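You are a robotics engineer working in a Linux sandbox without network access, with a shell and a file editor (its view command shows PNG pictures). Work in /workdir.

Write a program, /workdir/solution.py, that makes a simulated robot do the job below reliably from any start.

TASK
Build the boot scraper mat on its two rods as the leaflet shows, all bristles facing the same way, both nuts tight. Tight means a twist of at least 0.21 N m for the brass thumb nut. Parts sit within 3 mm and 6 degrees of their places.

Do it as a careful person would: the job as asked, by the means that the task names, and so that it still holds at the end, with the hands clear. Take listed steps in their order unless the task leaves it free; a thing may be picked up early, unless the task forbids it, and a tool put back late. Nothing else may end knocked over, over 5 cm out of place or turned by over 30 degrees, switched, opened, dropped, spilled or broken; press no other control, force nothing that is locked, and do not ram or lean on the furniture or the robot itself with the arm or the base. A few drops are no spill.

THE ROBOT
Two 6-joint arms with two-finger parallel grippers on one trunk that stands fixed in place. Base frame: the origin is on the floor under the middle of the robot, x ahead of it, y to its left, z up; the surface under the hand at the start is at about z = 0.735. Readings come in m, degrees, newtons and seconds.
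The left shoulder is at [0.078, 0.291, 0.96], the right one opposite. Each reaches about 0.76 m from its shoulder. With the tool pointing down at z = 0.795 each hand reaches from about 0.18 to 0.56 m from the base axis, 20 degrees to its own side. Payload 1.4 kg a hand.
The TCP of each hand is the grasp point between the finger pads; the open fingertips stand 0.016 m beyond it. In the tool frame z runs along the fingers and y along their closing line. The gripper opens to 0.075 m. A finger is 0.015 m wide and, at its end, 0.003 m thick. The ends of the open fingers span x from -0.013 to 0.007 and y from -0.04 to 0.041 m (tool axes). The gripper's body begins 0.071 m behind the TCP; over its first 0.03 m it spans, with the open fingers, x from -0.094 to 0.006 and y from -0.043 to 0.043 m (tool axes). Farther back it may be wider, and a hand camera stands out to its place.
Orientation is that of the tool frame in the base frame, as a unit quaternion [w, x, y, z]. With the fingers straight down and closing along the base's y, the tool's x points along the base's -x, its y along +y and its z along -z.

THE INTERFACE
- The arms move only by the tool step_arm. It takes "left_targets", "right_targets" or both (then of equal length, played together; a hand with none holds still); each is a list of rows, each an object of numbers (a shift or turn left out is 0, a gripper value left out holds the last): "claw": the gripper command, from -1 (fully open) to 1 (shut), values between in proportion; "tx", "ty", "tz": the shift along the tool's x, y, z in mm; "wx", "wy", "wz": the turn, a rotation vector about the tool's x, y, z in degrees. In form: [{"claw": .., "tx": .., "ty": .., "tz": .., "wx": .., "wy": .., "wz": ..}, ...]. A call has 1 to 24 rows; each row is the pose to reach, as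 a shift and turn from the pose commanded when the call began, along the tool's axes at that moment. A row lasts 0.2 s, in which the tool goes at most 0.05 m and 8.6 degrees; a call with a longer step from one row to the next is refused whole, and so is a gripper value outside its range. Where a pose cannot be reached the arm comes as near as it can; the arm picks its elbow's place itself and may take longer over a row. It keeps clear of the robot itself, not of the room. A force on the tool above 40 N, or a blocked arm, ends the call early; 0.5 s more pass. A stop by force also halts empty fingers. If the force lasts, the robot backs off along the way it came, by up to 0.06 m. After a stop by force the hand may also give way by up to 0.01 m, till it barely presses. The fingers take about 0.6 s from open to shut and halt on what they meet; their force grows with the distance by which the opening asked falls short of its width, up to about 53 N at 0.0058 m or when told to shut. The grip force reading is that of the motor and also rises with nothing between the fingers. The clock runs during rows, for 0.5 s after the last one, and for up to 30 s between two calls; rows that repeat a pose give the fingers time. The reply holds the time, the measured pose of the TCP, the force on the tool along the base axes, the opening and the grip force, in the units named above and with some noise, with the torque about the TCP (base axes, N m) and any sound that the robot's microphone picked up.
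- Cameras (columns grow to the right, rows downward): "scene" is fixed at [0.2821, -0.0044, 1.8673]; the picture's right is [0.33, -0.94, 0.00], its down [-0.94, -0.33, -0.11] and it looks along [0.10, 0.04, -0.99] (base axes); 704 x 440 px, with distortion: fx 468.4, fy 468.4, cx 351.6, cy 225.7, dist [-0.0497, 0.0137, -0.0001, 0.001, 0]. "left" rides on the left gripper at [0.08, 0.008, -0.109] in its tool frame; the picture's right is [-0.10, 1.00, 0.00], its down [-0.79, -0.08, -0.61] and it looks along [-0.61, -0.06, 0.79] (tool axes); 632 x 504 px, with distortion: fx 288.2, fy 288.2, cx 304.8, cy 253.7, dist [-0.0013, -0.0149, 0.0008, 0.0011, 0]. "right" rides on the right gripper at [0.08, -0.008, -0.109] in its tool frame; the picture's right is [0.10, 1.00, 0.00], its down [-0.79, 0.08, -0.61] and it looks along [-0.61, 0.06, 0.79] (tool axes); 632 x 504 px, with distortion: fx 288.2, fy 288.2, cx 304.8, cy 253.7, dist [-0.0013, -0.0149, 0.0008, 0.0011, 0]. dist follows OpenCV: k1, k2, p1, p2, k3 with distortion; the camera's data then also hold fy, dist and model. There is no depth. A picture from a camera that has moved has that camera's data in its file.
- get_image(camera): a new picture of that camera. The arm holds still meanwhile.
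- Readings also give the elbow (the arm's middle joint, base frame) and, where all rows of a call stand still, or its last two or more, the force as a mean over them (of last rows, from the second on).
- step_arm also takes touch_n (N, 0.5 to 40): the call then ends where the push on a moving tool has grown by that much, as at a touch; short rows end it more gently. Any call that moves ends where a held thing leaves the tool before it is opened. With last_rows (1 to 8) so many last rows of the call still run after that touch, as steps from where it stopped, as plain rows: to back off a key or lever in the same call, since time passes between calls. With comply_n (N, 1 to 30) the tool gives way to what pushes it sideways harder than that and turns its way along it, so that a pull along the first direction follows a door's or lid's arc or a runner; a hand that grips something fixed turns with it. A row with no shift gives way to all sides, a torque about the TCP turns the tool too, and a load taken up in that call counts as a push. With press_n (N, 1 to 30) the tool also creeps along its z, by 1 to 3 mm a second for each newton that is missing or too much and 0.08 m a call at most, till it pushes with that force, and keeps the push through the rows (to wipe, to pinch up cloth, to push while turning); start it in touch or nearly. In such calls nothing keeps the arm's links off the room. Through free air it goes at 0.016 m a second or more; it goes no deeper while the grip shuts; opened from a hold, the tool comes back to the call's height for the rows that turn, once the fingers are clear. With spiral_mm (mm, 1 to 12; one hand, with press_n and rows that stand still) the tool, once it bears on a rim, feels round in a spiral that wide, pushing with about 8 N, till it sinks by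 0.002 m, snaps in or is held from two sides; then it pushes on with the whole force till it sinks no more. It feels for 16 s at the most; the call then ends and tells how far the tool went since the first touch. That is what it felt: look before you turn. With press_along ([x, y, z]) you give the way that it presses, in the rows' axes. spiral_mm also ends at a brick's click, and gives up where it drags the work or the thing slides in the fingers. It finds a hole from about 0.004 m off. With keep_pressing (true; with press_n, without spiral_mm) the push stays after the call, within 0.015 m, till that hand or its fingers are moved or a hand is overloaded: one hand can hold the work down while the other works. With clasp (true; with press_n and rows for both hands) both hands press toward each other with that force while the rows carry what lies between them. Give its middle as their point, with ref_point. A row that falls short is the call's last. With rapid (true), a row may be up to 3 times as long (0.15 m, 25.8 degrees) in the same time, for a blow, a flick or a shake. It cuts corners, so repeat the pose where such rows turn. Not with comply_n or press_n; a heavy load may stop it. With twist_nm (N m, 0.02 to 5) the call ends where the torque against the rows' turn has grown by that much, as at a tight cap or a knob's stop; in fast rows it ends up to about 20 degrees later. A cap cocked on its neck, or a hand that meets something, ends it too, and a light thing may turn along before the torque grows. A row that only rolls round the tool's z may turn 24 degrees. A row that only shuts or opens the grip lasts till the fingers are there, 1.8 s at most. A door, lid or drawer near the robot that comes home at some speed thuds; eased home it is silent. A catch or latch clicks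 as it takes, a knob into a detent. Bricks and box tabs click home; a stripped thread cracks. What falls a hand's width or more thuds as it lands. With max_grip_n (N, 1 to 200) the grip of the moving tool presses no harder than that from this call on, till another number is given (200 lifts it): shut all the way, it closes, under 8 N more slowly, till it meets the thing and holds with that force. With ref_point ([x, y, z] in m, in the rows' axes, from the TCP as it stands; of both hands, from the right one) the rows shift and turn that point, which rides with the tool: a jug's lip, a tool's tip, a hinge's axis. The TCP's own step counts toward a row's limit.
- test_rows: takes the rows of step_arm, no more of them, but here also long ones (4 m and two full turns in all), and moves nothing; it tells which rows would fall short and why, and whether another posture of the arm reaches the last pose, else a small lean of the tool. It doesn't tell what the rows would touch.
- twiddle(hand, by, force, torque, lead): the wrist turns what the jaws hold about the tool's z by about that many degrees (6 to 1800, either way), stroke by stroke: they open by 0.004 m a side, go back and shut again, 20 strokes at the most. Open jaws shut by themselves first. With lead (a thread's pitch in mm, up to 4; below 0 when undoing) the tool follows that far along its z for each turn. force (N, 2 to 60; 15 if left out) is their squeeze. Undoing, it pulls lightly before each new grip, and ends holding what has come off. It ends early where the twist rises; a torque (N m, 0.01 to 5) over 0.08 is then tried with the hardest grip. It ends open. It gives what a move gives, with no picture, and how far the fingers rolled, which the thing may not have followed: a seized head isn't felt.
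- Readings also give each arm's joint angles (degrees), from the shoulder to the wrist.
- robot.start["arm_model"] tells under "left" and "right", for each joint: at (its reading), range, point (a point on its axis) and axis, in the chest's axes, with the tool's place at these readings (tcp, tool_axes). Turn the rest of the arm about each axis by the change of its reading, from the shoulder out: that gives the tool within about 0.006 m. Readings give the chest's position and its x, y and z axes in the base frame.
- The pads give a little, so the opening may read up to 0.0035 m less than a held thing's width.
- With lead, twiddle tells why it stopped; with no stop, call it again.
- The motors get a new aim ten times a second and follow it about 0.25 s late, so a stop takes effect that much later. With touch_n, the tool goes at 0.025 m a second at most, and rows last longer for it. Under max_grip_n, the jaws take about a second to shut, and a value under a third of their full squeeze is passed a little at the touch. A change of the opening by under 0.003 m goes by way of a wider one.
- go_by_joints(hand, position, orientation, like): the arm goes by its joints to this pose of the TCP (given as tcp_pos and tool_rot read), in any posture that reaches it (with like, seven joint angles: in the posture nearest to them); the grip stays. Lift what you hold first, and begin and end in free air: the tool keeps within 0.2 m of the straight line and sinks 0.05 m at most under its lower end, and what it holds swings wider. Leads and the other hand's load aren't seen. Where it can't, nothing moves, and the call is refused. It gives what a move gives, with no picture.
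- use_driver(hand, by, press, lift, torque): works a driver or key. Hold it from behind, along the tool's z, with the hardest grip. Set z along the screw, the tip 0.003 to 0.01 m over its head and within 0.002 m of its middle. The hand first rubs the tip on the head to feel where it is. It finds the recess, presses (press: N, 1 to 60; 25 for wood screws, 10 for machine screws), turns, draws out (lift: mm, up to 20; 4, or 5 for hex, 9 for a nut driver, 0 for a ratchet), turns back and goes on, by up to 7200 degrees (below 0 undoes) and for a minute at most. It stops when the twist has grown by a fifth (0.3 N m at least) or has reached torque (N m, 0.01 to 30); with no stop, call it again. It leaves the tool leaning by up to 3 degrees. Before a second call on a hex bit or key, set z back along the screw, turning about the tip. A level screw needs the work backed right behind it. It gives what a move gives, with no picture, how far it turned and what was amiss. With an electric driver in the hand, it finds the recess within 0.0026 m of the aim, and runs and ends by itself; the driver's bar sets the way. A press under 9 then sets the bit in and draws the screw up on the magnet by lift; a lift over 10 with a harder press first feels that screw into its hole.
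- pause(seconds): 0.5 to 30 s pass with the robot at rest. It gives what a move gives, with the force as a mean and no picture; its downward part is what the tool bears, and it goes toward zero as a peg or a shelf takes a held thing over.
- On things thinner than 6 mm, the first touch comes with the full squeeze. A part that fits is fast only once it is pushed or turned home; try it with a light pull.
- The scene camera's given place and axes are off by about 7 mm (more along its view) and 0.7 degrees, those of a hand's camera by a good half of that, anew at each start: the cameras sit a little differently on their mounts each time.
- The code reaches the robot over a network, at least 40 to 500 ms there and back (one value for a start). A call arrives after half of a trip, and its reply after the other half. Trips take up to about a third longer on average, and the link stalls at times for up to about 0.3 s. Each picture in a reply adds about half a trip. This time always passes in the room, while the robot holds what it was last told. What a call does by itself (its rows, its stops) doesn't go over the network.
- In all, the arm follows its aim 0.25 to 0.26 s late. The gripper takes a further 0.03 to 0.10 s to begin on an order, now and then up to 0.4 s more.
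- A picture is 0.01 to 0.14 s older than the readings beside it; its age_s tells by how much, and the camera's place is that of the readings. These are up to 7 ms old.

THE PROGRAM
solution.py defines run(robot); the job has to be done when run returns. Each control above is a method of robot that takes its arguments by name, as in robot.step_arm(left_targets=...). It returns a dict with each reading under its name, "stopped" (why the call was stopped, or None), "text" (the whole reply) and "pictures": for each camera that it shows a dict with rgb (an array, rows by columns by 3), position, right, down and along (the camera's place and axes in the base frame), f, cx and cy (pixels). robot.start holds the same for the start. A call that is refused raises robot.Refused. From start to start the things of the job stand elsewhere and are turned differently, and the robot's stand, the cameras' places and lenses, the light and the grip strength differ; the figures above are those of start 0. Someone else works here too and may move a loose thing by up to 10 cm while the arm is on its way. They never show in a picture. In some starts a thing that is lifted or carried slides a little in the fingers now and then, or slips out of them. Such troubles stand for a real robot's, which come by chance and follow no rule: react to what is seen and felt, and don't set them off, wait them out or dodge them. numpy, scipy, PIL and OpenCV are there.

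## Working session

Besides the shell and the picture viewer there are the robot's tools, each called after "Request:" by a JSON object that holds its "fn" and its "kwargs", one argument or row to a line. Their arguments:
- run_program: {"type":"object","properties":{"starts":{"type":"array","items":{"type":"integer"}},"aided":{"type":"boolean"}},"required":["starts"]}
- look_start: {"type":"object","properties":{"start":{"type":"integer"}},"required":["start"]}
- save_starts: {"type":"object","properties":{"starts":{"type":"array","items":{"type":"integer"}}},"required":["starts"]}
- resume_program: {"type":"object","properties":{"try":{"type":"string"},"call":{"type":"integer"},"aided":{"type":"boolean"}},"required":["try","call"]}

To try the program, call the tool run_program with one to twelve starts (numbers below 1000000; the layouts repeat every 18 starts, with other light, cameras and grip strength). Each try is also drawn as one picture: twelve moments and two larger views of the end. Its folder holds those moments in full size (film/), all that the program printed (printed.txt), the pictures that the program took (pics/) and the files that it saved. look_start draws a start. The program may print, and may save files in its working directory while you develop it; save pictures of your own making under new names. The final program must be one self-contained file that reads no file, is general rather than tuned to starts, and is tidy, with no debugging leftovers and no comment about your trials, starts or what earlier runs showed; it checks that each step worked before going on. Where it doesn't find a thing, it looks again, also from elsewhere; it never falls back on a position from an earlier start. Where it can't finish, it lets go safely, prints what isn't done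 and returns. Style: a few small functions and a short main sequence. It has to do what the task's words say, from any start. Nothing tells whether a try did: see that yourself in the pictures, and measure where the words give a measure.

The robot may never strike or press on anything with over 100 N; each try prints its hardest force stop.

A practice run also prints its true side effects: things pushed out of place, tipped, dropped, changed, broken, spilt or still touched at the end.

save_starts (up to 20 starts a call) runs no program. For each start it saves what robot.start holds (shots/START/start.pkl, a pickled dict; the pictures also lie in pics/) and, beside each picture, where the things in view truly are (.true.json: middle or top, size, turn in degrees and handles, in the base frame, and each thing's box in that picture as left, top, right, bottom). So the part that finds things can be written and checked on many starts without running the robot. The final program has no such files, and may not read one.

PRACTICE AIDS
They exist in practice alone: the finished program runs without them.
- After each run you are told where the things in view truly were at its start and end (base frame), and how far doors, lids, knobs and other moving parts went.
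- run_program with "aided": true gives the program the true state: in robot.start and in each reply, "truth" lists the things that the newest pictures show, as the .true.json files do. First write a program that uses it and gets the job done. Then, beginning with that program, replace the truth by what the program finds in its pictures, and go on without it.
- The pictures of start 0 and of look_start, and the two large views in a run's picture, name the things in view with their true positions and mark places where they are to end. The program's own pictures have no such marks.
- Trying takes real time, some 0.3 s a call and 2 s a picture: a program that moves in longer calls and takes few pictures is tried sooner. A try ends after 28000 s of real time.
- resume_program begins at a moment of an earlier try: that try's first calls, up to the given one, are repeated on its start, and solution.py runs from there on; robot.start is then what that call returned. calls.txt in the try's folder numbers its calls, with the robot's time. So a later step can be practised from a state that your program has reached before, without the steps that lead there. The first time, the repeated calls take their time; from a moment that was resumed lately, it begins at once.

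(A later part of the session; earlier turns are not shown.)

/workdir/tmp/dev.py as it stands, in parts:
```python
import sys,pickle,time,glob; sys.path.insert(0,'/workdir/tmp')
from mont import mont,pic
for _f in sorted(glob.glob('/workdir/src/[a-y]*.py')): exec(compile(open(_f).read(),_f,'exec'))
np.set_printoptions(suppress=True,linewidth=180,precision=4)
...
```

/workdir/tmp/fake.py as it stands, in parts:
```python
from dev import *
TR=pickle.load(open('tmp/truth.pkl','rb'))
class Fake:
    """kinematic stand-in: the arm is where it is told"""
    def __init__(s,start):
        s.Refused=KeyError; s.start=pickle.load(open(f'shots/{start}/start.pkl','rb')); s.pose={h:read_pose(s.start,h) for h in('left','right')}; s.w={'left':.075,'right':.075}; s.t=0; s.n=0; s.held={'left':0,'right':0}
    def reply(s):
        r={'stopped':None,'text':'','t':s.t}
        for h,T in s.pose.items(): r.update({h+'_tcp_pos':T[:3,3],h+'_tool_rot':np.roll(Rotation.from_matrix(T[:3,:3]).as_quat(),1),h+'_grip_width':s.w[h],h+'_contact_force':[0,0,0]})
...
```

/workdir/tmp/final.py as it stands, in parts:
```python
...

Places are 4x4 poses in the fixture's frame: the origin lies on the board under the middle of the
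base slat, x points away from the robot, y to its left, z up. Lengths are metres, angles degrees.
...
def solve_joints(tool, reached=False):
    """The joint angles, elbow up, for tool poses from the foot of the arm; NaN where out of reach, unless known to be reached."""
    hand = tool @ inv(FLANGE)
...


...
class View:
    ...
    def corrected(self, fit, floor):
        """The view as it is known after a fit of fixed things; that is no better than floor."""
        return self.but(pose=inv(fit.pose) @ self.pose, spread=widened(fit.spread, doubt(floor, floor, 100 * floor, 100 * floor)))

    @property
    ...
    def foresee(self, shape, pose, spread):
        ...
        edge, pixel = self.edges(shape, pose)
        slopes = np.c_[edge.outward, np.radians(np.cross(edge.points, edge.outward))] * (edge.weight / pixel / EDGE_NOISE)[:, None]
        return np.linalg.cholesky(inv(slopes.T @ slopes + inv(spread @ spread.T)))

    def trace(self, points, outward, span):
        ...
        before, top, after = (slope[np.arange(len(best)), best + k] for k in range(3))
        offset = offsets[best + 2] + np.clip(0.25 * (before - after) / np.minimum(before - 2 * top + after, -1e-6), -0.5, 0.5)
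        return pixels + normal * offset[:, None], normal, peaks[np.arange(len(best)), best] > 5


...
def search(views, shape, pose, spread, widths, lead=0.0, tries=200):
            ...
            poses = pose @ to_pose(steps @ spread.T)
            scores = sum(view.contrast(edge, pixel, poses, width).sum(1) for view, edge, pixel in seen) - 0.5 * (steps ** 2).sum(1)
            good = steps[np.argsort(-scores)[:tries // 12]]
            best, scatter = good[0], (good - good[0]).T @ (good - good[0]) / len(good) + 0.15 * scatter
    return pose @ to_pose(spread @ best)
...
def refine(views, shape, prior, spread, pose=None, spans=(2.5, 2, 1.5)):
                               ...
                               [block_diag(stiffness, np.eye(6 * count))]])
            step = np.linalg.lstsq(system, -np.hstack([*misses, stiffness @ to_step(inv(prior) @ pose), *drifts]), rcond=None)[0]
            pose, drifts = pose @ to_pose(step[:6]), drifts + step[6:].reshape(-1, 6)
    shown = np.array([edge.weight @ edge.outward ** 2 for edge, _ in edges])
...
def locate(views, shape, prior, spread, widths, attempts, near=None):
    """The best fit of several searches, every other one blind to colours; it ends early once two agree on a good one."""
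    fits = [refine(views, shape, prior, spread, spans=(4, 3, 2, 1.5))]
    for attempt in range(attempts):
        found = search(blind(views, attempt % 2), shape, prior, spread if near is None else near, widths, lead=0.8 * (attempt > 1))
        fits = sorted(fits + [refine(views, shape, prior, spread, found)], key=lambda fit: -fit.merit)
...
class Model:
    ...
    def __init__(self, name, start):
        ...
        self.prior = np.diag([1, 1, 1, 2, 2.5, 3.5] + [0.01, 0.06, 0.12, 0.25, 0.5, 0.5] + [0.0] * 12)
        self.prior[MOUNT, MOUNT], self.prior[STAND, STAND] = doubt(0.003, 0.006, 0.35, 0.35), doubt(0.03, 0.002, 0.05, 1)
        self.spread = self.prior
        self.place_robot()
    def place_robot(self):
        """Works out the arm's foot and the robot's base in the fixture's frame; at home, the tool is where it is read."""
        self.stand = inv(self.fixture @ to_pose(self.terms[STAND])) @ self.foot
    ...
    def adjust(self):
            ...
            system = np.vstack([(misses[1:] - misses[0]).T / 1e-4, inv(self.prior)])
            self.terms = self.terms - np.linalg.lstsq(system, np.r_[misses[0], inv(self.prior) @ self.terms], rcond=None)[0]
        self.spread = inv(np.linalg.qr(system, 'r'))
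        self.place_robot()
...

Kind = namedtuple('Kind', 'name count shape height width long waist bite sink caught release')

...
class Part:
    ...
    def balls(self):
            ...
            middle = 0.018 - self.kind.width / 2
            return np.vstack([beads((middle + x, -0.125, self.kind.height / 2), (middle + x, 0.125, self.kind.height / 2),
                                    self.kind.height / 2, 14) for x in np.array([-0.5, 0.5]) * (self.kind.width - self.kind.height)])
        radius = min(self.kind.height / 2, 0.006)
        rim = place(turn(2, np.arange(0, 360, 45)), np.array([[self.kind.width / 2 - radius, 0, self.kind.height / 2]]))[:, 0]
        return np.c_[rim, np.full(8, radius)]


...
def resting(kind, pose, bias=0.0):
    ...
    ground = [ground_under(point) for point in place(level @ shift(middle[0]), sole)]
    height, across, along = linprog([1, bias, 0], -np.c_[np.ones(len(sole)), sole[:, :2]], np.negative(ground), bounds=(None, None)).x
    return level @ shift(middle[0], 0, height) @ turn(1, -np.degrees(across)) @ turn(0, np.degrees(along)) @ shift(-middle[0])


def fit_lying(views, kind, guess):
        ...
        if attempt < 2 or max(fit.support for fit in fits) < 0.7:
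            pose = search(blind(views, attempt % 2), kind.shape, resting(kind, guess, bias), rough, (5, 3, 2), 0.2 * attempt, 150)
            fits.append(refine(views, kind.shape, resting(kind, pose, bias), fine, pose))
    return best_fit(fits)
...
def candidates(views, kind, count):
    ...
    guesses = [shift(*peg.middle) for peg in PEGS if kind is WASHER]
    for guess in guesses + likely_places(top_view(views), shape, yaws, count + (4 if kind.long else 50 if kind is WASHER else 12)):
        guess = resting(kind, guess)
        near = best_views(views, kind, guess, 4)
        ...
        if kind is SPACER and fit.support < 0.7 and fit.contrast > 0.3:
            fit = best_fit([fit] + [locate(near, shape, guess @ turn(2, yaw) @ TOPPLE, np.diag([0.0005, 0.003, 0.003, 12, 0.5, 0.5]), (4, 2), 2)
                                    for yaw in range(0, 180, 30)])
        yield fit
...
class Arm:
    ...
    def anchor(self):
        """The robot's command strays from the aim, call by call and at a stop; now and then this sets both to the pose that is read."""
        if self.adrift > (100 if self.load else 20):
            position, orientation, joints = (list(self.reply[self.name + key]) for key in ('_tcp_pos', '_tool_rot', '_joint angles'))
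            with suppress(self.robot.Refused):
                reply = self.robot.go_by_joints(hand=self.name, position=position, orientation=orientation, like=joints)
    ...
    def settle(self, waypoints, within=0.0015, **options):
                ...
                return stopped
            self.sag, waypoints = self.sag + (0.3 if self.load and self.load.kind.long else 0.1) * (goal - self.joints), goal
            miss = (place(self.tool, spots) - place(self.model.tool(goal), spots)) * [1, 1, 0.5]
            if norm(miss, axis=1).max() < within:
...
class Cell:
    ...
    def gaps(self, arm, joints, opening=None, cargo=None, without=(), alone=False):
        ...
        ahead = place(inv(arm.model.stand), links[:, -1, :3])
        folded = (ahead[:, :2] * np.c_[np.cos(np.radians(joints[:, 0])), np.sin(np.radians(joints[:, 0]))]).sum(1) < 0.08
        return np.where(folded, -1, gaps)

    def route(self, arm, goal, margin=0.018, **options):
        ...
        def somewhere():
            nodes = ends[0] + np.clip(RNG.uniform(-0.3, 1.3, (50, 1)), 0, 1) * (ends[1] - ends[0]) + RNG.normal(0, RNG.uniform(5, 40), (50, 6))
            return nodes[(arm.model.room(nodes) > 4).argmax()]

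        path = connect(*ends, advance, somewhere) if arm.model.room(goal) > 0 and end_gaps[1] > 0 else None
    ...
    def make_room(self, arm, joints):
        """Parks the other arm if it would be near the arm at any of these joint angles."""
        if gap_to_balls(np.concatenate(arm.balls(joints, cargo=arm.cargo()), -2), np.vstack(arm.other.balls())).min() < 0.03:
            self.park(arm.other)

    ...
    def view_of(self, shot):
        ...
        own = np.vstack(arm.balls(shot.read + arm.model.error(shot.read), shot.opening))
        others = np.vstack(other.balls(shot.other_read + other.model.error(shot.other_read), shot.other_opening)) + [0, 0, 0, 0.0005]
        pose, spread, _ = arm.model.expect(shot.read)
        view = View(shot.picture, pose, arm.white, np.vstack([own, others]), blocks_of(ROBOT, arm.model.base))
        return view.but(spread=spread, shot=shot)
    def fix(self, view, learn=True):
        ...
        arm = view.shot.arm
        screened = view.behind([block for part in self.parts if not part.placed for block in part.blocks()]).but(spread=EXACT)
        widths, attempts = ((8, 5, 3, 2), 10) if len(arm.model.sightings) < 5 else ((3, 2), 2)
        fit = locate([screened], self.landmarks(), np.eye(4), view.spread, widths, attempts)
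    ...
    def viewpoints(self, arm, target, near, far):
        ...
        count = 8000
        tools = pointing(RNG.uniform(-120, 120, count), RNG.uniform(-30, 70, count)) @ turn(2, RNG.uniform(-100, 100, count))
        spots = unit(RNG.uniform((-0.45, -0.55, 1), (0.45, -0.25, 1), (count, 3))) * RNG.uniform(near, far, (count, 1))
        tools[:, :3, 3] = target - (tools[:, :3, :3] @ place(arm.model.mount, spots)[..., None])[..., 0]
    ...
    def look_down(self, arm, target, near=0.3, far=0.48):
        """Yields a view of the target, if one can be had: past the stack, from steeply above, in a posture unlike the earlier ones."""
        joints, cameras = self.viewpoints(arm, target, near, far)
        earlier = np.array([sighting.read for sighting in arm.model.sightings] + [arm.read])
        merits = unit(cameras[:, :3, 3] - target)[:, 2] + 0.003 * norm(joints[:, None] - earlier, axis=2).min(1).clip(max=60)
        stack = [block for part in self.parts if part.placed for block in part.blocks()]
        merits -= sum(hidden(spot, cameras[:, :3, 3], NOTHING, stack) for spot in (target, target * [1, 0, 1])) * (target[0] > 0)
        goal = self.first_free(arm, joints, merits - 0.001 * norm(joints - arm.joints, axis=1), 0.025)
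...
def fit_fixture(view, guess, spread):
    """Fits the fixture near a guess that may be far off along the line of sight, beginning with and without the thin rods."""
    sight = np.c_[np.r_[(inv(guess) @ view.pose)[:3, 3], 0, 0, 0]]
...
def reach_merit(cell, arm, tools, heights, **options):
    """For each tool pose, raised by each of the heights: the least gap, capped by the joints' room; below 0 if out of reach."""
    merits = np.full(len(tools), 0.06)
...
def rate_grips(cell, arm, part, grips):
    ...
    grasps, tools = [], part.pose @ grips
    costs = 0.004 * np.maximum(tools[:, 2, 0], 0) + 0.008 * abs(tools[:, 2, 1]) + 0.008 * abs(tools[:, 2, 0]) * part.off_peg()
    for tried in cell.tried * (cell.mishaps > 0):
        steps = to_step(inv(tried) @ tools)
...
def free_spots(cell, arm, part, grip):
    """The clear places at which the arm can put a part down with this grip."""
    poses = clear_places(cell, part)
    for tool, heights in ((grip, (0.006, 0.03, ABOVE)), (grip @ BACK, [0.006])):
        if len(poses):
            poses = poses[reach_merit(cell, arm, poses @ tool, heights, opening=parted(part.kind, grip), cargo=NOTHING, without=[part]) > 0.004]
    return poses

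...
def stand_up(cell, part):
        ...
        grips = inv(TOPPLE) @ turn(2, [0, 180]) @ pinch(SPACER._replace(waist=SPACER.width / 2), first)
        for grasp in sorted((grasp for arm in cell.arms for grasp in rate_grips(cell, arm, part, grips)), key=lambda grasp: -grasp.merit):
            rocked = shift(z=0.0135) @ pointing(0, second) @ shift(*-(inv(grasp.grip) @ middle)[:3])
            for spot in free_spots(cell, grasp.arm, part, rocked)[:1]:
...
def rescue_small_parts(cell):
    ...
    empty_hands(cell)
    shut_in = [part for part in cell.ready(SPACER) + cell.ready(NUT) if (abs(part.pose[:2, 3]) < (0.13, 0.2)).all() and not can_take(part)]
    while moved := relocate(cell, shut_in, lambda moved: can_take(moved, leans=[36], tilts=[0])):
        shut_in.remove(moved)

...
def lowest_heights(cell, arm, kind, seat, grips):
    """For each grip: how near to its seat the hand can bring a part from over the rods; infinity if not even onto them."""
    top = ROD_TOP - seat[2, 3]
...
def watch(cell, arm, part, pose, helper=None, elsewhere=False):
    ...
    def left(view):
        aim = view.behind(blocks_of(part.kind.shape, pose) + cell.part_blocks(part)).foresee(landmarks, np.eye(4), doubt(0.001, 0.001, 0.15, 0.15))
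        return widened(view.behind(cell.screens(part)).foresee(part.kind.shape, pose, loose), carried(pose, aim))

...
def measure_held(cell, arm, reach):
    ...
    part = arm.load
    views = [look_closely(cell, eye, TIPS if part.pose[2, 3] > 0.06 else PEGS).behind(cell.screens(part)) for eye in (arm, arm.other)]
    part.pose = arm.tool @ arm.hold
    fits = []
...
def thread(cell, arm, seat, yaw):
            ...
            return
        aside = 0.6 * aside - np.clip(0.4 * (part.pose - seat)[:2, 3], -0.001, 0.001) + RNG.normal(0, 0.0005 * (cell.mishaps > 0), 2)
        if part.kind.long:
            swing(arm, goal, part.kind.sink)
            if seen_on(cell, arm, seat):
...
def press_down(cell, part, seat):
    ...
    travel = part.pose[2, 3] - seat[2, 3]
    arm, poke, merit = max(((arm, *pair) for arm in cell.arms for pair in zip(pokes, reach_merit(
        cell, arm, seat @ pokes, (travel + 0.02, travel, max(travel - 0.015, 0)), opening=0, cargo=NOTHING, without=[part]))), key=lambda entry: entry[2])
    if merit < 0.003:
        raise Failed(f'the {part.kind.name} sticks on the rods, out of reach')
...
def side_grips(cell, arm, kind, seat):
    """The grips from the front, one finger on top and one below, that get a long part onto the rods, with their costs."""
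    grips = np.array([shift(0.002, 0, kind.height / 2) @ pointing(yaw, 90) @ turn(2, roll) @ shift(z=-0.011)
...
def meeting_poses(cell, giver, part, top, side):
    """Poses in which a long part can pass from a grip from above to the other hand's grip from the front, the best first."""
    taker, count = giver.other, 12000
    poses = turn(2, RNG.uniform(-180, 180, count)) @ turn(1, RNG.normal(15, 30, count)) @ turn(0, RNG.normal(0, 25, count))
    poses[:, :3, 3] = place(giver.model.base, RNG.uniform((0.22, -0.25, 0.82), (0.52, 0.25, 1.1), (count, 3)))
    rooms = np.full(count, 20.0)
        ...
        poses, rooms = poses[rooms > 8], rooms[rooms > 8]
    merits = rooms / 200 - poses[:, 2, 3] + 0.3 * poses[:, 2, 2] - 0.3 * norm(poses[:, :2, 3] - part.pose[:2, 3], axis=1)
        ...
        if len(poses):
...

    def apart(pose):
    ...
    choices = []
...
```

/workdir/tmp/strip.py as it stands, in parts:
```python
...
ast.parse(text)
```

```bash
cd /workdir && cat > tmp/wrap.py <<'EOF'
import ast,io,tokenize
W=120
src=open('tmp/final.py').read(); before=src
def sub(a,b):
    global src
    assert src.count(a)==1,(src.count(a),a); src=src.replace(a,b)
sub('"""The joint angles, elbow up, for tool poses from the foot of the arm; NaN where out of reach, unless known to be reached."""',
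    '"""The joint angles, elbow up, for tool poses from the arm\'s foot; NaN if out of reach, unless known as reached."""')
sub('"""The best fit of several searches, every other one blind to colours; it ends early once two agree on a good one."""',
    '"""The best fit of several searches, every other one blind to colours; it ends once two agree on a good one."""')
sub('''"""Works out the arm's foot and the robot's base in the fixture's frame; at home, the tool is where it is read."""''',
    '''"""Puts the arm's foot and the robot's base into the fixture's frame; at home, the tool is where it is read."""''')
sub('''"""The robot's command strays from the aim, call by call and at a stop; now and then this sets both to the pose that is read."""''',
    '''"""Now and then sets the robot's command and the aim to the pose that is read, since the two stray apart."""''')
sub('"""Yields a view of the target, if one can be had: past the stack, from steeply above, in a posture unlike the earlier ones."""',
    '"""Yields a view of the target, if one can be had: past the stack, from steeply above, in a new posture."""')
sub('"""Fits the fixture near a guess that may be far off along the line of sight, beginning with and without the thin rods."""',
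    '"""Fits the fixture near a guess that may be far off along the line of sight, with and without the thin rods."""')
sub('''"""For each tool pose, raised by each of the heights: the least gap, capped by the joints' room; below 0 if out of reach."""''',
    '''"""For each tool pose, over all the heights: the least gap, capped by the joints' room; below 0 if out of reach."""''')
sub('"""For each grip: how near to its seat the hand can bring a part from over the rods; infinity if not even onto them."""',
    '"""For each grip: how near to its seat the hand can bring a part; infinity if not even onto the rods."""')
sub('"""The grips from the front, one finger on top and one below, that get a long part onto the rods, with their costs."""',
    '"""The grips from the front, one finger on top and one below, that get a long part onto the rods, with costs."""')
sub('''"""Poses in which a long part can pass from a grip from above to the other hand's grip from the front, the best first."""''',
    '''"""Poses in which a long part can pass from a grip from above to one from the front, the best first."""''')
sub('''"""The best grasp from above that can be passed on, the part's half turn, the other hand's grip and the meeting's poses."""''',
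    '''"""The best grasp that can be passed on, the part's half turn, the other hand's grip and the meeting's poses."""''')
sub("Kind = namedtuple('Kind',","""# waist: the height at which a part is pinched from above; bite: how far the fingertips reach below that;
# sink: how deep it is dipped onto the rods; caught: the depth from which it counts as on; release: the opening that frees it.
Kind = namedtuple('Kind',""".replace("; release: the opening that frees it.",";\n# release: the opening of the fingers that lets go of it there."))
sub("print(f'Mishap: {failure}')","print(f'Setback: {failure}.')")
sub('''Places are 4x4 poses''','''The hands' cameras fit the outlines of the fixture and of the parts, which also tells where the soft arms truly are.
Each part is picked from above (a long one is then passed to the other hand), lined up over the rods in the sight of
both cameras, slid down, and looked at on its seat. The nuts are turned until the twist shows that they are tight.

Places are 4x4 poses''')
sub('''    arm, poke, merit = max(((arm, *pair) for arm in cell.arms for pair in zip(pokes, reach_merit(
        cell, arm, seat @ pokes, (travel + 0.02, travel, max(travel - 0.015, 0)), opening=0, cargo=NOTHING, without=[part]))), key=lambda entry: entry[2])
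''','''    heights, options = (travel + 0.02, travel, max(travel - 0.015, 0)), dict(opening=0, cargo=NOTHING, without=[part])
    choices = [(merit, arm, poke) for arm in cell.arms
               for poke, merit in zip(pokes, reach_merit(cell, arm, seat @ pokes, heights, **options))]
    merit, arm, poke = max(choices, key=lambda choice: choice[0])
''')
sub('''            return np.vstack([beads((middle + x, -0.125, self.kind.height / 2), (middle + x, 0.125, self.kind.height / 2),
                                    self.kind.height / 2, 14) for x in np.array([-0.5, 0.5]) * (self.kind.width - self.kind.height)])
''','''            radius = self.kind.height / 2
            return np.vstack([beads((middle + x, -0.125, radius), (middle + x, 0.125, radius), radius, 14)
                              for x in np.array([-0.5, 0.5]) * (self.kind.width - self.kind.height)])
''')
sub('''        self.prior[MOUNT, MOUNT], self.prior[STAND, STAND] = doubt(0.003, 0.006, 0.35, 0.35), doubt(0.03, 0.002, 0.05, 1)
''','''        self.prior[MOUNT, MOUNT] = doubt(0.003, 0.006, 0.35, 0.35)
        self.prior[STAND, STAND] = doubt(0.03, 0.002, 0.05, 1)
''')
sub('''            self.sag, waypoints = self.sag + (0.3 if self.load and self.load.kind.long else 0.1) * (goal - self.joints), goal
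''','''            self.sag = self.sag + (0.3 if self.load and self.load.kind.long else 0.1) * (goal - self.joints)
            waypoints = goal
''')
sub('''            nodes = ends[0] + np.clip(RNG.uniform(-0.3, 1.3, (50, 1)), 0, 1) * (ends[1] - ends[0]) + RNG.normal(0, RNG.uniform(5, 40), (50, 6))
''','''            nodes = ends[0] + np.clip(RNG.uniform(-0.3, 1.3, (50, 1)), 0, 1) * (ends[1] - ends[0])
            nodes += RNG.normal(0, RNG.uniform(5, 40), (50, 6))
''')
sub('''        others = np.vstack(other.balls(shot.other_read + other.model.error(shot.other_read), shot.other_opening)) + [0, 0, 0, 0.0005]
''','''        others = np.vstack(other.balls(shot.other_read + other.model.error(shot.other_read), shot.other_opening))
        others[:, 3] += 0.0005
''')
sub('''        aside = 0.6 * aside - np.clip(0.4 * (part.pose - seat)[:2, 3], -0.001, 0.001) + RNG.normal(0, 0.0005 * (cell.mishaps > 0), 2)
''','''        aside = 0.6 * aside - np.clip(0.4 * (part.pose - seat)[:2, 3], -0.001, 0.001)
        aside += RNG.normal(0, 0.0005 * (cell.mishaps > 0), 2)
''')
sub('''        aim = view.behind(blocks_of(part.kind.shape, pose) + cell.part_blocks(part)).foresee(landmarks, np.eye(4), doubt(0.001, 0.001, 0.15, 0.15))
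''','''        screened = view.behind(blocks_of(part.kind.shape, pose) + cell.part_blocks(part))
        aim = screened.foresee(landmarks, np.eye(4), doubt(0.001, 0.001, 0.15, 0.15))
''')
sub('''        screened = view.behind([block for part in self.parts if not part.placed for block in part.blocks()]).but(spread=EXACT)
''','''        loose = [block for part in self.parts if not part.placed for block in part.blocks()]
        screened = view.behind(loose).but(spread=EXACT)
''')
sub('''            poses = poses[reach_merit(cell, arm, poses @ tool, heights, opening=parted(part.kind, grip), cargo=NOTHING, without=[part]) > 0.004]
''','''            poses = poses[reach_merit(cell, arm, poses @ tool, heights, **options) > 0.004]
''')
sub('''    poses = clear_places(cell, part)
''','''    poses, options = clear_places(cell, part), dict(opening=parted(part.kind, grip), cargo=NOTHING, without=[part])
''')
sub('''        for grasp in sorted((grasp for arm in cell.arms for grasp in rate_grips(cell, arm, part, grips)), key=lambda grasp: -grasp.merit):
''','''        grasps = [grasp for arm in cell.arms for grasp in rate_grips(cell, arm, part, grips)]
        for grasp in sorted(grasps, key=lambda grasp: -grasp.merit):
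''')
sub('''    free = np.flatnonzero(reach_merit(cell, arm, tools, (0.002, 0.02, 0.045), opening=NUT.release, cargo=NOTHING, without=[nut]) > 0.004)
''','''    merits = reach_merit(cell, arm, tools, (0.002, 0.02, 0.045), opening=NUT.release, cargo=NOTHING, without=[nut])
    free = np.flatnonzero(merits > 0.004)
''')
sub('''    arm, tools = max(((arm, longest_stroke(cell, arm, nut, seat, lean)) for arm, lean in product(cell.arms, (36, 43, 50, 56))),
                     key=lambda choice: len(choice[1]))
''','''    choices = [(arm, longest_stroke(cell, arm, nut, seat, lean)) for arm in cell.arms for lean in (36, 43, 50, 56)]
    arm, tools = max(choices, key=lambda choice: len(choice[1]))
''')
sub('''    for guess in guesses + likely_places(top_view(views), shape, yaws, count + (4 if kind.long else 50 if kind is WASHER else 12)):
''','''    spare = 4 if kind.long else 50 if kind is WASHER else 12
    for guess in guesses + likely_places(top_view(views), shape, yaws, count + spare):
''')
sub('''            fit = best_fit([fit] + [locate(near, shape, guess @ turn(2, yaw) @ TOPPLE, np.diag([0.0005, 0.003, 0.003, 12, 0.5, 0.5]), (4, 2), 2)
''','''            spread = np.diag([0.0005, 0.003, 0.003, 12, 0.5, 0.5])
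            fit = best_fit([fit] + [locate(near, shape, guess @ turn(2, yaw) @ TOPPLE, spread, (4, 2), 2)
''')
sub('''    for arm, tool, load in ((giver, top, cargo), (giver, top @ BACK, NOTHING), (taker, side, NOTHING), (taker, side @ BACK, NOTHING)):
        if len(poses):
            poses = poses[cell.gaps(arm, arm.model.solve(poses @ tool), MEETING_OPENING, load, [part], alone=True) > 0.02]
''','''    for arm, tool, load in ((giver, top, cargo), (giver, top @ BACK, NOTHING),
                            (taker, side, NOTHING), (taker, side @ BACK, NOTHING)):
        if len(poses):
            gaps = cell.gaps(arm, arm.model.solve(poses @ tool), MEETING_OPENING, load, [part], alone=True)
            poses = poses[gaps > 0.02]
''')
sub('''        if gap_to_balls(np.concatenate(arm.balls(joints, cargo=arm.cargo()), -2), np.vstack(arm.other.balls())).min() < 0.03:
''','''        swept = np.concatenate(arm.balls(joints, cargo=arm.cargo()), -2)
        if gap_to_balls(swept, np.vstack(arm.other.balls())).min() < 0.03:
''')
sub('''        folded = (ahead[:, :2] * np.c_[np.cos(np.radians(joints[:, 0])), np.sin(np.radians(joints[:, 0]))]).sum(1) < 0.08
''','''        swing = np.radians(joints[:, 0])
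        folded = (ahead[:, :2] * np.c_[np.cos(swing), np.sin(swing)]).sum(1) < 0.08
''')
sub('''        merits = unit(cameras[:, :3, 3] - target)[:, 2] + 0.003 * norm(joints[:, None] - earlier, axis=2).min(1).clip(max=60)
''','''        eyes = cameras[:, :3, 3]
        merits = unit(eyes - target)[:, 2] + 0.003 * norm(joints[:, None] - earlier, axis=2).min(1).clip(max=60)
''')
sub('hidden(spot, cameras[:, :3, 3], NOTHING, stack)','hidden(spot, eyes, NOTHING, stack)')
sub('''        tools = pointing(RNG.uniform(-120, 120, count), RNG.uniform(-30, 70, count)) @ turn(2, RNG.uniform(-100, 100, count))
''','''        yaws, leans, rolls = (RNG.uniform(*span, count) for span in ((-120, 120), (-30, 70), (-100, 100)))
        tools = pointing(yaws, leans) @ turn(2, rolls)
''')
sub('''    poses = turn(2, RNG.uniform(-180, 180, count)) @ turn(1, RNG.normal(15, 30, count)) @ turn(0, RNG.normal(0, 25, count))
''','''    yaws, tilts, slopes = RNG.uniform(-180, 180, count), RNG.normal(15, 30, count), RNG.normal(0, 25, count)
    poses = turn(2, yaws) @ turn(1, tilts) @ turn(0, slopes)
''')
sub('''    costs = 0.004 * np.maximum(tools[:, 2, 0], 0) + 0.008 * abs(tools[:, 2, 1]) + 0.008 * abs(tools[:, 2, 0]) * part.off_peg()
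''','''    lean, tilt = tools[:, 2, 0], tools[:, 2, 1]
    costs = 0.004 * np.maximum(lean, 0) + 0.008 * abs(tilt) + 0.008 * abs(lean) * part.off_peg()
''')
sub('''    merits = rooms / 200 - poses[:, 2, 3] + 0.3 * poses[:, 2, 2] - 0.3 * norm(poses[:, :2, 3] - part.pose[:2, 3], axis=1)
''','''    ways = norm(poses[:, :2, 3] - part.pose[:2, 3], axis=1)
    merits = rooms / 200 - poses[:, 2, 3] + 0.3 * poses[:, 2, 2] - 0.3 * ways
''')
sub('''    return level @ shift(middle[0], 0, height) @ turn(1, -np.degrees(across)) @ turn(0, np.degrees(along)) @ shift(-middle[0])
''','''    tipped = turn(1, -np.degrees(across)) @ turn(0, np.degrees(along))
    return level @ shift(middle[0], 0, height) @ tipped @ shift(-middle[0])
''')
sub('''        offset = offsets[best + 2] + np.clip(0.25 * (before - after) / np.minimum(before - 2 * top + after, -1e-6), -0.5, 0.5)
''','''        bend = np.minimum(before - 2 * top + after, -1e-6)
        offset = offsets[best + 2] + np.clip(0.25 * (before - after) / bend, -0.5, 0.5)
''')
sub('''            scores = sum(view.contrast(edge, pixel, poses, width).sum(1) for view, edge, pixel in seen) - 0.5 * (steps ** 2).sum(1)
''','''            scores = sum(view.contrast(edge, pixel, poses, width).sum(1) for view, edge, pixel in seen)
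            scores = scores - 0.5 * (steps ** 2).sum(1)
''')
sub('''        slopes = np.c_[edge.outward, np.radians(np.cross(edge.points, edge.outward))] * (edge.weight / pixel / EDGE_NOISE)[:, None]
''','''        trust = edge.weight / pixel / EDGE_NOISE
        slopes = np.c_[edge.outward, np.radians(np.cross(edge.points, edge.outward))] * trust[:, None]
''')
sub('''            step = np.linalg.lstsq(system, -np.hstack([*misses, stiffness @ to_step(inv(prior) @ pose), *drifts]), rcond=None)[0]
''','''            errors = np.hstack([*misses, stiffness @ to_step(inv(prior) @ pose), *drifts])
            step = np.linalg.lstsq(system, -errors, rcond=None)[0]
''')
sub('''            self.terms = self.terms - np.linalg.lstsq(system, np.r_[misses[0], inv(self.prior) @ self.terms], rcond=None)[0]
''','''            errors = np.r_[misses[0], inv(self.prior) @ self.terms]
            self.terms = self.terms - np.linalg.lstsq(system, errors, rcond=None)[0]
''')
sub('''        return self.but(pose=inv(fit.pose) @ self.pose, spread=widened(fit.spread, doubt(floor, floor, 100 * floor, 100 * floor)))
''','''        spread = widened(fit.spread, doubt(floor, floor, 100 * floor, 100 * floor))
        return self.but(pose=inv(fit.pose) @ self.pose, spread=spread)
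''')
sub('''        rim = place(turn(2, np.arange(0, 360, 45)), np.array([[self.kind.width / 2 - radius, 0, self.kind.height / 2]]))[:, 0]
        return np.c_[rim, np.full(8, radius)]
''','''        centre = np.array([[self.kind.width / 2 - radius, 0, self.kind.height / 2]])
        return np.c_[place(turn(2, np.arange(0, 360, 45)), centre)[:, 0], np.full(8, radius)]
''')
sub('''    height, across, along = linprog([1, bias, 0], -np.c_[np.ones(len(sole)), sole[:, :2]], np.negative(ground), bounds=(None, None)).x
''','''    plane = np.c_[np.ones(len(sole)), sole[:, :2]]
    height, across, along = linprog([1, bias, 0], -plane, np.negative(ground), bounds=(None, None)).x
''')
sub('''            position, orientation, joints = (list(self.reply[self.name + key]) for key in ('_tcp_pos', '_tool_rot', '_joint angles'))
''','''            keys = '_tcp_pos', '_tool_rot', '_joint angles'
            position, orientation, joints = (list(self.reply[self.name + key]) for key in keys)
''')
sub('''    views = [look_closely(cell, eye, TIPS if part.pose[2, 3] > 0.06 else PEGS).behind(cell.screens(part)) for eye in (arm, arm.other)]
''','''    marks = TIPS if part.pose[2, 3] > 0.06 else PEGS
    views = [look_closely(cell, eye, marks).behind(cell.screens(part)) for eye in (arm, arm.other)]
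''')
sub('''            pose = search(blind(views, attempt % 2), kind.shape, resting(kind, guess, bias), rough, (5, 3, 2), 0.2 * attempt, 150)
''','''            start = resting(kind, guess, bias)
            pose = search(blind(views, attempt % 2), kind.shape, start, rough, (5, 3, 2), 0.2 * attempt, 150)
''')
sub('''    fits = [refine(views, shape, prior, spread, spans=(4, 3, 2, 1.5))]
''','''    fits, near = [refine(views, shape, prior, spread, spans=(4, 3, 2, 1.5))], spread if near is None else near
''')
sub('shape, prior, spread if near is None else near, widths,','shape, prior, near, widths,')
sub('''    shut_in = [part for part in cell.ready(SPACER) + cell.ready(NUT) if (abs(part.pose[:2, 3]) < (0.13, 0.2)).all() and not can_take(part)]
''','''    shut_in = [part for part in cell.ready(SPACER) + cell.ready(NUT)
               if (abs(part.pose[:2, 3]) < (0.13, 0.2)).all() and not can_take(part)]
''')
sub('''    plan = plan_meeting(cell, [Grasp(0, giver, part, inv(giver.hold))], {taker: side_grips(cell, taker, part.kind, seat)})
''','''    sides = {taker: side_grips(cell, taker, part.kind, seat)}
    plan = plan_meeting(cell, [Grasp(0, giver, part, inv(giver.hold))], sides)
''')
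manual=src
# remaining long lines: break at the shallowest place inside brackets
def wrap_once(src):
    lines=src.split('\n'); long={i+1 for i,l in enumerate(lines) if len(l)>W}
    toks=list(tokenize.generate_tokens(io.StringIO(src).readline)); stack=[]; best={}
    for t,n in zip(toks,toks[1:]):
        if t.type==tokenize.OP and t.string in '([{': stack.append(t.end[1])
        if t.type==tokenize.OP and t.string in ')]}': stack.pop()
        r=t.end[0]
        if r in long and stack and n.start[0]==r and n.start[1]>t.end[1]:
            kind=0 if n.string=='for' else 1 if t.string==',' else 2 if n.string in('if','else','and','or') else 3 if n.string in('+','-','&','*','@') else None
            rest=len(lines[r-1])-n.start[1]+stack[-1]
            if kind is not None and t.end[1]<=W and rest<=W:
                key=(len(stack),kind,max(t.end[1],rest))
                if r not in best or key<best[r][0]: best[r]=(key,t.end[1],n.start[1],stack[-1])
    for r,(k,a,b,ind) in best.items():
        lines[r-1]=lines[r-1][:a]+'\n'+' '*ind+lines[r-1][b:]; print(lines[r-1])
    return '\n'.join(lines)
src=wrap_once(src)
assert ast.dump(ast.parse(src))==ast.dump(ast.parse(manual))
open('tmp/final2.py','w').write(src)
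EOF
python3 tmp/wrap.py && python3 tmp/lint.py tmp/final2.py 120; cat tmp/t14.out
```

```text
            near = near[(low[axis, near] < pose[axis, 3] + reach[axis])
                        & (high[axis, near] > pose[axis, 3] - reach[axis])]
HAND_BODY = np.vstack([beads((-0.044, 0, -0.105), (-0.044, 0, -0.19), 0.031),
                       beads((-0.01, 0, -0.118), (0.07, 0, -0.118), 0.007),
    maps = {'board': ramp(red, 0.17, 0.09) * ramp(light, -0.75, -0.3)
            * ramp(yellow, -0.12, -0.03) * ramp(yellow, 0.25, 0.13),
GROUND = np.stack(np.meshgrid(np.arange(-0.22, 0.24, CELL), np.arange(-0.7, 0.7, CELL), 0.01, indexing='ij'),
                  -1)[:, :, 0]
SLAT = Kind('slat', 3, [BASE] + [Round((0, y, 0.0174), HOLE, 0, '') for y in (ROD_Y, -ROD_Y)],
            0.018, 0.036, True, 0.011, 0.008, 0.016, 0.007, 0.025)
           + [Round((0, y, 0.0219), HOLE, 0, '') for y in (ROD_Y, -ROD_Y)],
           0.022, 0.046, True, 0.012, 0.009, 0.018, 0.007, 0.029)
        return [block for part in self.parts if part not in without and not self.holder(part)
                for block in part.blocks()]
        return blocks_of(CRADLE + RODS) + [block for part in self.parts if part not in without
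                                           for block in part.blocks()]
                         for y in (-0.1, -0.08, -0.06, 0.06, 0.08, 0.1)
                         for yaw in (90, -90) for lean in (-15, 0, 15, 30)])
    rakes = [(wide, side * (wide / 2 - 0.005), 0.01)
             for side in (1, -1) if cell.mishaps and not (part.kind.long or on_peg(part.pose))]
        merits = reach_merit(cell, arm, tools @ shift(y=aside), (0.005, 0.025, 0.05, ABOVE),
                             opening=opening, cargo=NOTHING, without=[part])
    grasps = [grasp for arm, part in product(cell.arms, parts)
              for grasp in rate_grips(cell, arm, part, top_grips(part, **options))]
    return np.diag([reach, reach * (1 + kind.long), reach, (1200 - 700 * kind.long) * reach,
                    1200 * reach, 500 * reach * kind.long + 1e-6])
            merits = reach_merit(cell, arm, seat @ grips[going] @ step, [height],
                                 **options) if len(going) else np.zeros(0)
        both, alone = (norm(spread, axis=1) @ [1, 1, 0.3, 3e-4, 3e-4, 1.6e-3]
                       for spread in (narrowed(alone, known), alone))
                choices.append((cost - 8 * grasp.merit + 0.6 * abs(top[1, 3]) - 2 * min(apart, 0.028),
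                                grasp, flip, side))
    costs = {(arm, lean): best_yaw(cell, arm, kind, seat, pinch(kind, lean))[1]
             for arm, lean in product(cell.arms, ROD_LEANS)}
unused top []
Failed unused methods []
Lost unused methods []
View unused methods []
Fit unused methods []
Model unused methods []
Part unused methods []
Arm unused methods []
Cell unused methods []
stored attrs never read set()
UNDEFINED top side
UNDEFINED top x
UNDEFINED top y
UNDEFINED top rod
```

```bash
cd /workdir && python3 - <<'EOF'
s=open('tmp/wrap.py').read()
extra = r'''
sub("""GROUND = np.stack(np.meshgrid(np.arange(-0.22, 0.24, CELL), np.arange(-0.7, 0.7, CELL), 0.01, indexing='ij'), -1)[:, :, 0]
""","""GROUND = np.stack(np.meshgrid(np.arange(-0.22, 0.24, CELL), np.arange(-0.7, 0.7, CELL), 0.01,
                              indexing='ij'), -1)[:, :, 0]
""")
sub("""    maps = {'board': ramp(red, 0.17, 0.09) * ramp(light, -0.75, -0.3) * ramp(yellow, -0.12, -0.03) * ramp(yellow, 0.25, 0.13),
""","""    grey = ramp(red, 0.17, 0.09) * ramp(yellow, -0.12, -0.03) * ramp(yellow, 0.25, 0.13)
    maps = {'board': grey * ramp(light, -0.75, -0.3),
""")
sub("""            merits = reach_merit(cell, arm, seat @ grips[going] @ step, [height], **options) if len(going) else np.zeros(0)
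            going = going[merits > (0.005 if height < top - kind.sink else 0)]
""","""            if len(going):
                merits = reach_merit(cell, arm, seat @ grips[going] @ step, [height], **options)
                going = going[merits > (0.005 if height < top - kind.sink else 0)]
""")
sub("""                choices.append((cost - 8 * grasp.merit + 0.6 * abs(top[1, 3]) - 2 * min(apart, 0.028), grasp, flip, side))
""","""                total = cost - 8 * grasp.merit + 0.6 * abs(top[1, 3]) - 2 * min(apart, 0.028)
                choices.append((total, grasp, flip, side))
""")
manual=src
'''
s=s.replace("manual=src\n",extra,1)
open('tmp/wrap.py','w').write(s)
EOF
python3 tmp/wrap.py >/dev/null && python3 tmp/lint.py tmp/final2.py 120 && wc tmp/final2.py && grep -n "#" tmp/final2.py; sed -n 1,20p tmp/final2.py; tail -60 tmp/final2.py; grep -n "swing" tmp/final2.py
```

```text
unused top []
Failed unused methods []
Lost unused methods []
View unused methods []
Fit unused methods []
Model unused methods []
Part unused methods []
Arm unused methods []
Cell unused methods []
stored attrs never read set()
UNDEFINED top side
UNDEFINED top x
UNDEFINED top y
UNDEFINED top rod
  2086  12861 102740 tmp/final2.py
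33:# ---------------------------------------------------------------- poses
81:# ---------------------------------------------------------------- shapes
194:# ---------------------------------------------------------------- the arm's build
282:# ---------------------------------------------------------------- pictures
607:# ---------------------------------------------------------------- where an arm truly is
715:# ---------------------------------------------------------------- the parts
717:# waist: the height at which a part is pinched from above; bite: how far the fingertips reach below that;
718:# sink: how deep it is dipped onto the rods; caught: the depth from which it counts as on;
719:# release: the opening of the fingers that lets go of it there.
866:# ---------------------------------------------------------------- moving an arm
1000:# ---------------------------------------------------------------- the cell: both arms and what stands round them
1147:    # ------------------------------------------------------------ looking
1230:# ---------------------------------------------------------------- getting to know the place
1301:# ---------------------------------------------------------------- picking up and putting down
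1554:# ---------------------------------------------------------------- onto the rods
1781:# ---------------------------------------------------------------- long parts: from above into a level hand
1869:# ---------------------------------------------------------------- the nuts
1939:# ---------------------------------------------------------------- the job
"""Builds the boot scraper mat on its two rods.

The hands' cameras fit the outlines of the fixture and of the parts, which also tells where the soft arms truly are.
Each part is picked from above (a long one is then passed to the other hand), lined up over the rods in the sight of
both cameras, slid down, and looked at on its seat. The nuts are turned until the twist shows that they are tight.

Places are 4x4 poses in the fixture's frame: the origin lies on the board under the middle of the
base slat, x points away from the robot, y to its left, z up. Lengths are metres, angles degrees.
"""
from collections import namedtuple
from contextlib import contextmanager, suppress
from copy import copy
from itertools import product

import cv2
import numpy as np
from numpy.linalg import inv, norm
from scipy.linalg import block_diag
from scipy.optimize import linprog
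from scipy.spatial.transform import Rotation
            tools = [shift(z=ROD_TOP + 0.025 - arm.load.pose[2, 3]) @ arm.tool]
        ways = [way for way in map(arm.way_to, tools) if (arm.model.room(way) > 0).all()]
        if ways:
            arm.follow(max(ways, key=lambda way: cell.gaps(arm, way).mean()), metres=0.01)


def restock(cell):
    """Looks everything over anew, and puts right what has fallen."""
    empty_hands(cell)
    take_stock(cell, survey(cell))
    righted = [stand_up(cell, part) for part in cell.lying(SPACER) if part.toppled()]
    righted += [relocate(cell, [part]) for part in cell.lying(WASHER) if part.off_peg()]
    if any(righted):
        take_stock(cell, survey(cell))
    rescue_small_parts(cell)


def persist(cell, step, *arguments):
    """Does a step of the job. After a mishap it gets clear, looks again if a part is lost, and tries anew;
    after every third one it first lays down what it holds."""
    lost, cell.tried = False, []
    for cell.mishaps in range(MOST_MISHAPS + 1):
        try:
            for arm in cell.arms:
                get_clear(cell, arm)
            if cell.mishaps % 3 == 0:
                empty_hands(cell)
            if lost:
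                restock(cell)
            lost = False
            return step(cell, *arguments)
        except Failed as failure:
            print(f'Setback: {failure}.')
            lost = lost or isinstance(failure, Lost)
            if cell.mishaps == MOST_MISHAPS:
                raise


def leave(cell):
    """Lays down what the hands still hold, and takes them away from the work."""
    for arm in cell.arms:
        with suppress(Failed):
            get_clear(cell, arm)
            if arm.load:
                set_aside(cell, arm)
        with suppress(Failed):
            cell.park(arm)


def run(robot):
    cell, todo = Cell(robot), list(seats())
    try:
        take_stock(cell, calibrate(cell))
        persist(cell, rescue_small_parts)
        while todo:
            persist(cell, mount, *todo[0])
            todo.pop(0)
    except Failed as failure:
        print(f'Not done: {failure}. Still to be mounted:', ', '.join(kind.name for kind, _ in todo))
    leave(cell)
217:    swing = np.degrees(np.arctan2(hand[..., 1, 3], hand[..., 0, 3]))
218:    hand = turn(2, -swing) @ hand
230:    return np.stack([swing, shoulder, elbow, wrist, yaw, roll], -1)
1094:        swing = np.radians(joints[:, 0])
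1095:        folded = (ahead[:, :2] * np.c_[np.cos(swing), np.sin(swing)]).sum(1) < 0.08
1247:    for swing in (0, -15, 20, -30, 40, 10, -8):
1248:        arm.follow(home + [swing * arm.model.side, 0, 0, 0, 0, 0])
1683:def swing(arm, goal, depth):
1714:            swing(arm, goal, part.kind.sink)
```

```bash
cd /workdir && ls runs | tail -14; ls runs/$(ls runs | tail -1) | grep -v jpg | head -40; sed -n 30,65p src/a_debug.py; cat tmp/t58.py
```

```text
021_start70
021_start71
023_start61
024_start61
025_start72
025_start73
025_start76
025_start77
025_start81
025_start83
025_start84
025_start85
025_start86
025_start87
calls.txt
debug.txt
film
film.png
pics
printed.txt
sends.pkl
solution.py
state1440.pkl
state1480.pkl
state1513.pkl
state1620.pkl
state1699.pkl
state176.pkl
state220.pkl
state255.pkl
state304.pkl
state339.pkl
state388.pkl
state433.pkl
state470.pkl
state513.pkl
state566.pkl
state597.pkl
state61.pkl
state623.pkl
state763.pkl
state827.pkl
w1004_held.pkl
w1014_held.pkl
w1017_held.pkl
w1020_held.pkl
w1030_held.pkl
w1040_held.pkl
w104_held.pkl
w1050_held.pkl
w1060_held.pkl
w1070_held.pkl
w1081_held.pkl
w1091_held.pkl
            im = cv2.resize(im, (600, 600), interpolation=cv2.INTER_AREA)
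        ims.append(im[::-1, ::-1, ::-1])
    name = 'v%03d_%d_%s.jpg' % (STATE['n'], STATE['calls'], tag); cv2.imwrite(name, np.hstack(ims)); DEBUG('   show', name)
def DUMP(name, data):
    if LOGF is not None: pickle.dump(data, open(name + '.pkl', 'wb'))
def VIEWS(tag, views, *more):
    DUMP('w%d_%s' % (STATE['calls'], tag), ([(v.picture, v.pose, v.white, v.balls, v.blocks, v.spread) for v in views], *more))
class COUNTED:
    def __init__(self, robot): self.robot, self.start, self.Refused = robot, robot.start, robot.Refused
    def __getattr__(self, name):
        def call(**k):
            STATE['calls'] += 1
            return getattr(self.robot, name)(**k)
        return call
def CHECKPOINT(cell, tag=''):
    if LOGF is None: return
    cell.arms[0].send(np.array([cell.arms[0].aim]))
    DEBUG('CHECKPOINT', STATE['calls'], tag)
    DUMP('state%d' % STATE['calls'], dict(calls=STATE['calls'], cell={k: v for k, v in cell.__dict__.items() if k not in ('robot', 'parts', 'arms')},
        models=[arm.model.__dict__ | {'sightings': [tuple(s) for s in arm.model.sightings]} for arm in cell.arms],
        arms=[{k: v for k, v in a.__dict__.items() if k not in ('robot', 'model', 'other', 'load', 'reply', 'view')} for a in cell.arms],
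        pictures={a.name: a.view.picture for a in cell.arms}, loads=[cell.parts.index(a.load) if a.load else None for a in cell.arms],
        parts=[p.__dict__ | {'kind': p.kind.name} for p in cell.parts]))
def RESTORE(robot, path):
    state = pickle.load(open(path, 'rb')); now = robot.start
    robot.start = pickle.load(open('/workdir/shots/0/start.pkl', 'rb'))
    cell = Cell(robot); robot.start = now
    cell.__dict__.update(state['cell']); STATE['calls'] = state['calls']
    for p in state['parts']:
        part = Part(next(k for k in KINDS if k.name == p['kind']), p['pose']); part.__dict__.update({k: v for k, v in p.items() if k != 'kind'}); cell.parts.append(part)
    for arm, model, data, load in zip(cell.arms, state['models'], state['arms'], state['loads']):
        arm.model.__dict__.update(model); arm.model.sightings = [Sighting(*s) for s in model['sightings']]
        arm.__dict__.update(data); arm.load = None if load is None else cell.parts[load]
        if LOGF is not None: arm.note(now)
        arm.view = View(state['pictures'][arm.name], np.eye(4), arm.white)
    return cell
import re,glob,numpy as np
for d in sorted(glob.glob('runs/021_start*')+glob.glob('runs/025_start*')):
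    L=[l for l in open(d+'/debug.txt') if '] held ' in l]
    rows=[]
    for l in L:
        m=re.match(r'\[(\d+) .*?\] held ([a-z ]+) (-?[\d.]+) \[(.*?)\] ([\d.]+) \[(.*?)\] \[(.*?)\]',l)
        f=lambda s:np.array(s.split(),float)
        rows.append((int(m[1]),m[2],float(m[3]),f(m[4]),float(m[5]),f(m[6]),f(m[7])))
    two=0
    for k,(a,b) in enumerate(zip(rows,rows[1:])):
        if a[0]==b[0]:
            two+=1
            dd=abs(a[6]-b[6])
            if dd[:3].max()>2 or dd[3:].max()>4:
                if d.endswith('87') and 850<a[0]<1170: continue
                n=rows[k+2] if k+2<len(rows) else b
                print(d[5:],a[0],a[1][:6],'c',a[2],a[3],a[4],a[5].astype(int),'->',b[2],b[3],b[4],b[5].astype(int),b[6].round().astype(int),'| next',n[0],n[3],n[6].round().astype(int))
    big=[r for r in rows if abs(r[6][3:5]).max()>7]
    print('  ',d,len(rows),'two',two,'bigtilt',[(r[0],r[1][:3],int(abs(r[6][3:5]).max())) for r in big][:8])
```

```bash
cd /workdir && sed -i 's/        swing = np.radians(joints\[:, 0\])/        bearing = np.radians(joints[:, 0])/; s/np.c_\[np.cos(swing), np.sin(swing)\]/np.c_[np.cos(bearing), np.sin(bearing)]/' tmp/final2.py && cat tmp/t14.out && mkdir -p tmp/fin && python3 - <<'EOF'
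d=open('tmp/dev.py').read()
d=d.replace("for _f in sorted(glob.glob('/workdir/src/[a-y]*.py')): exec(compile(open(_f).read(),_f,'exec'))","import os; STATE={}\nexec(compile(open('/workdir/tmp/final2.py').read(),'/workdir/tmp/final2.py','exec'))").replace("sys.path.insert(0,'/workdir/tmp')","sys.path.append('/workdir/tmp')")
open('tmp/fin/dev.py','w').write(d)
for f in ('fake.py','t14.py'): open('tmp/fin/'+f,'w').write(open('tmp/'+f).read())
t='''from dev import *
import dev
f=sorted(glob.glob('runs/025_start73/w*_stock.pkl'))[0]
V,=loadviews(f); dev.RNG=np.random.default_rng(1); parts=[]
for kind in KINDS:
    parts+=find_parts([v.behind(blocks_of(CRADLE+RODS)+[b for p in parts for b in p.blocks()]) for v in V],kind,kind.count,parts)
print(len(parts),np.round(sum(p.pose for p in parts),5)[:3])
'''
open('tmp/fin/p.py','w').write(t); open('tmp/p.py','w').write(t)
EOF
(OMP_NUM_THREADS=1 python3 tmp/fin/t14.py 4 15 > tmp/t14f.out 2>&1 &); time OMP_NUM_THREADS=1 python3 tmp/fin/p.py; time OMP_NUM_THREADS=1 python3 tmp/p.py; cat tmp/t14.out tmp/t14f.out
```

```text
18 [[12.316  -3.9943 -0.0044 -1.2993]
 [ 3.9943 12.316  -0.095   0.1692]
 [ 0.0364  0.0334 17.9991  0.0157]]
18 [[12.316  -3.9943 -0.0044 -1.2993]
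 [ 3.9943 12.316  -0.095   0.1692]
 [ 0.0364  0.0334 17.9991  0.0157]]
real	0m22.162s
user	0m14.325s
sys	0m0.714s

real	0m23.912s
user	0m13.710s
sys	0m0.592s
```

```bash
cd /workdir && while pgrep -f "t14.py" >/dev/null; do sleep 5; done; cat tmp/t14.out tmp/t14f.out
```

```text
4 [ 0.48 -0.08] t1077 n455 Rsp8 PUT Rsp8 PUT| Lbr8 n40 d158| Rsp8 d82| Rsp8 d82| Rsl8 n20 d7| Rsp8 d46| Rsp8 d46| Lbr8 n40 d108| Rsp8 d14| Rsp8 d14| Rsl8 n27 d0| Rsp8 d7| Rsp8 d7| Lbr8 n32 d12| Rsl8 n11 d16| Rwa8 d4| Rwa8 d4| Rnu8 d-3 sl120| Rnu8 d-3 sr120|
15 [ 0.53 -0.18] t1085 n466 Rsp8 PUT Rsp5 PUT| Lbr6 n40 d180| Rsp8 d82| Rsp8 d82| Rsl8 n30 d0| Rsp8 d46| Rsp8 d46| Rbr3 n7 d0| Rsp8 d14| Rsp8 d14| Rsl8 n31 d0| Rsp8 d7| Rsp8 d7| Lbr8 n40 d36| Rsl8 n29 d16| Rwa8 d4| Rwa8 d4| Rnu8 d-3 sr120| Rnu5 PUT Rnu8 d-3 sr120|
4 [ 0.48 -0.08] t1077 n455 |||||||||||||||||||
15 [ 0.53 -0.18] t1085 n466 |||||||||||||||||||
```

```bash
cd /workdir && cp tmp/final2.py solution.py && cp solution.py tmp/final_C.py && python3 -m py_compile solution.py && grep -n -E "open\(|pickle|truth|import " solution.py | grep -v "arm.open\|taker.open\|def open"
```

```text
10:from collections import namedtuple
11:from contextlib import contextmanager, suppress
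12:from copy import copy
13:from itertools import product
15:import cv2
16:import numpy as np
17:from numpy.linalg import inv, norm
18:from scipy.linalg import block_diag
19:from scipy.optimize import linprog
20:from scipy.spatial.transform import Rotation
```

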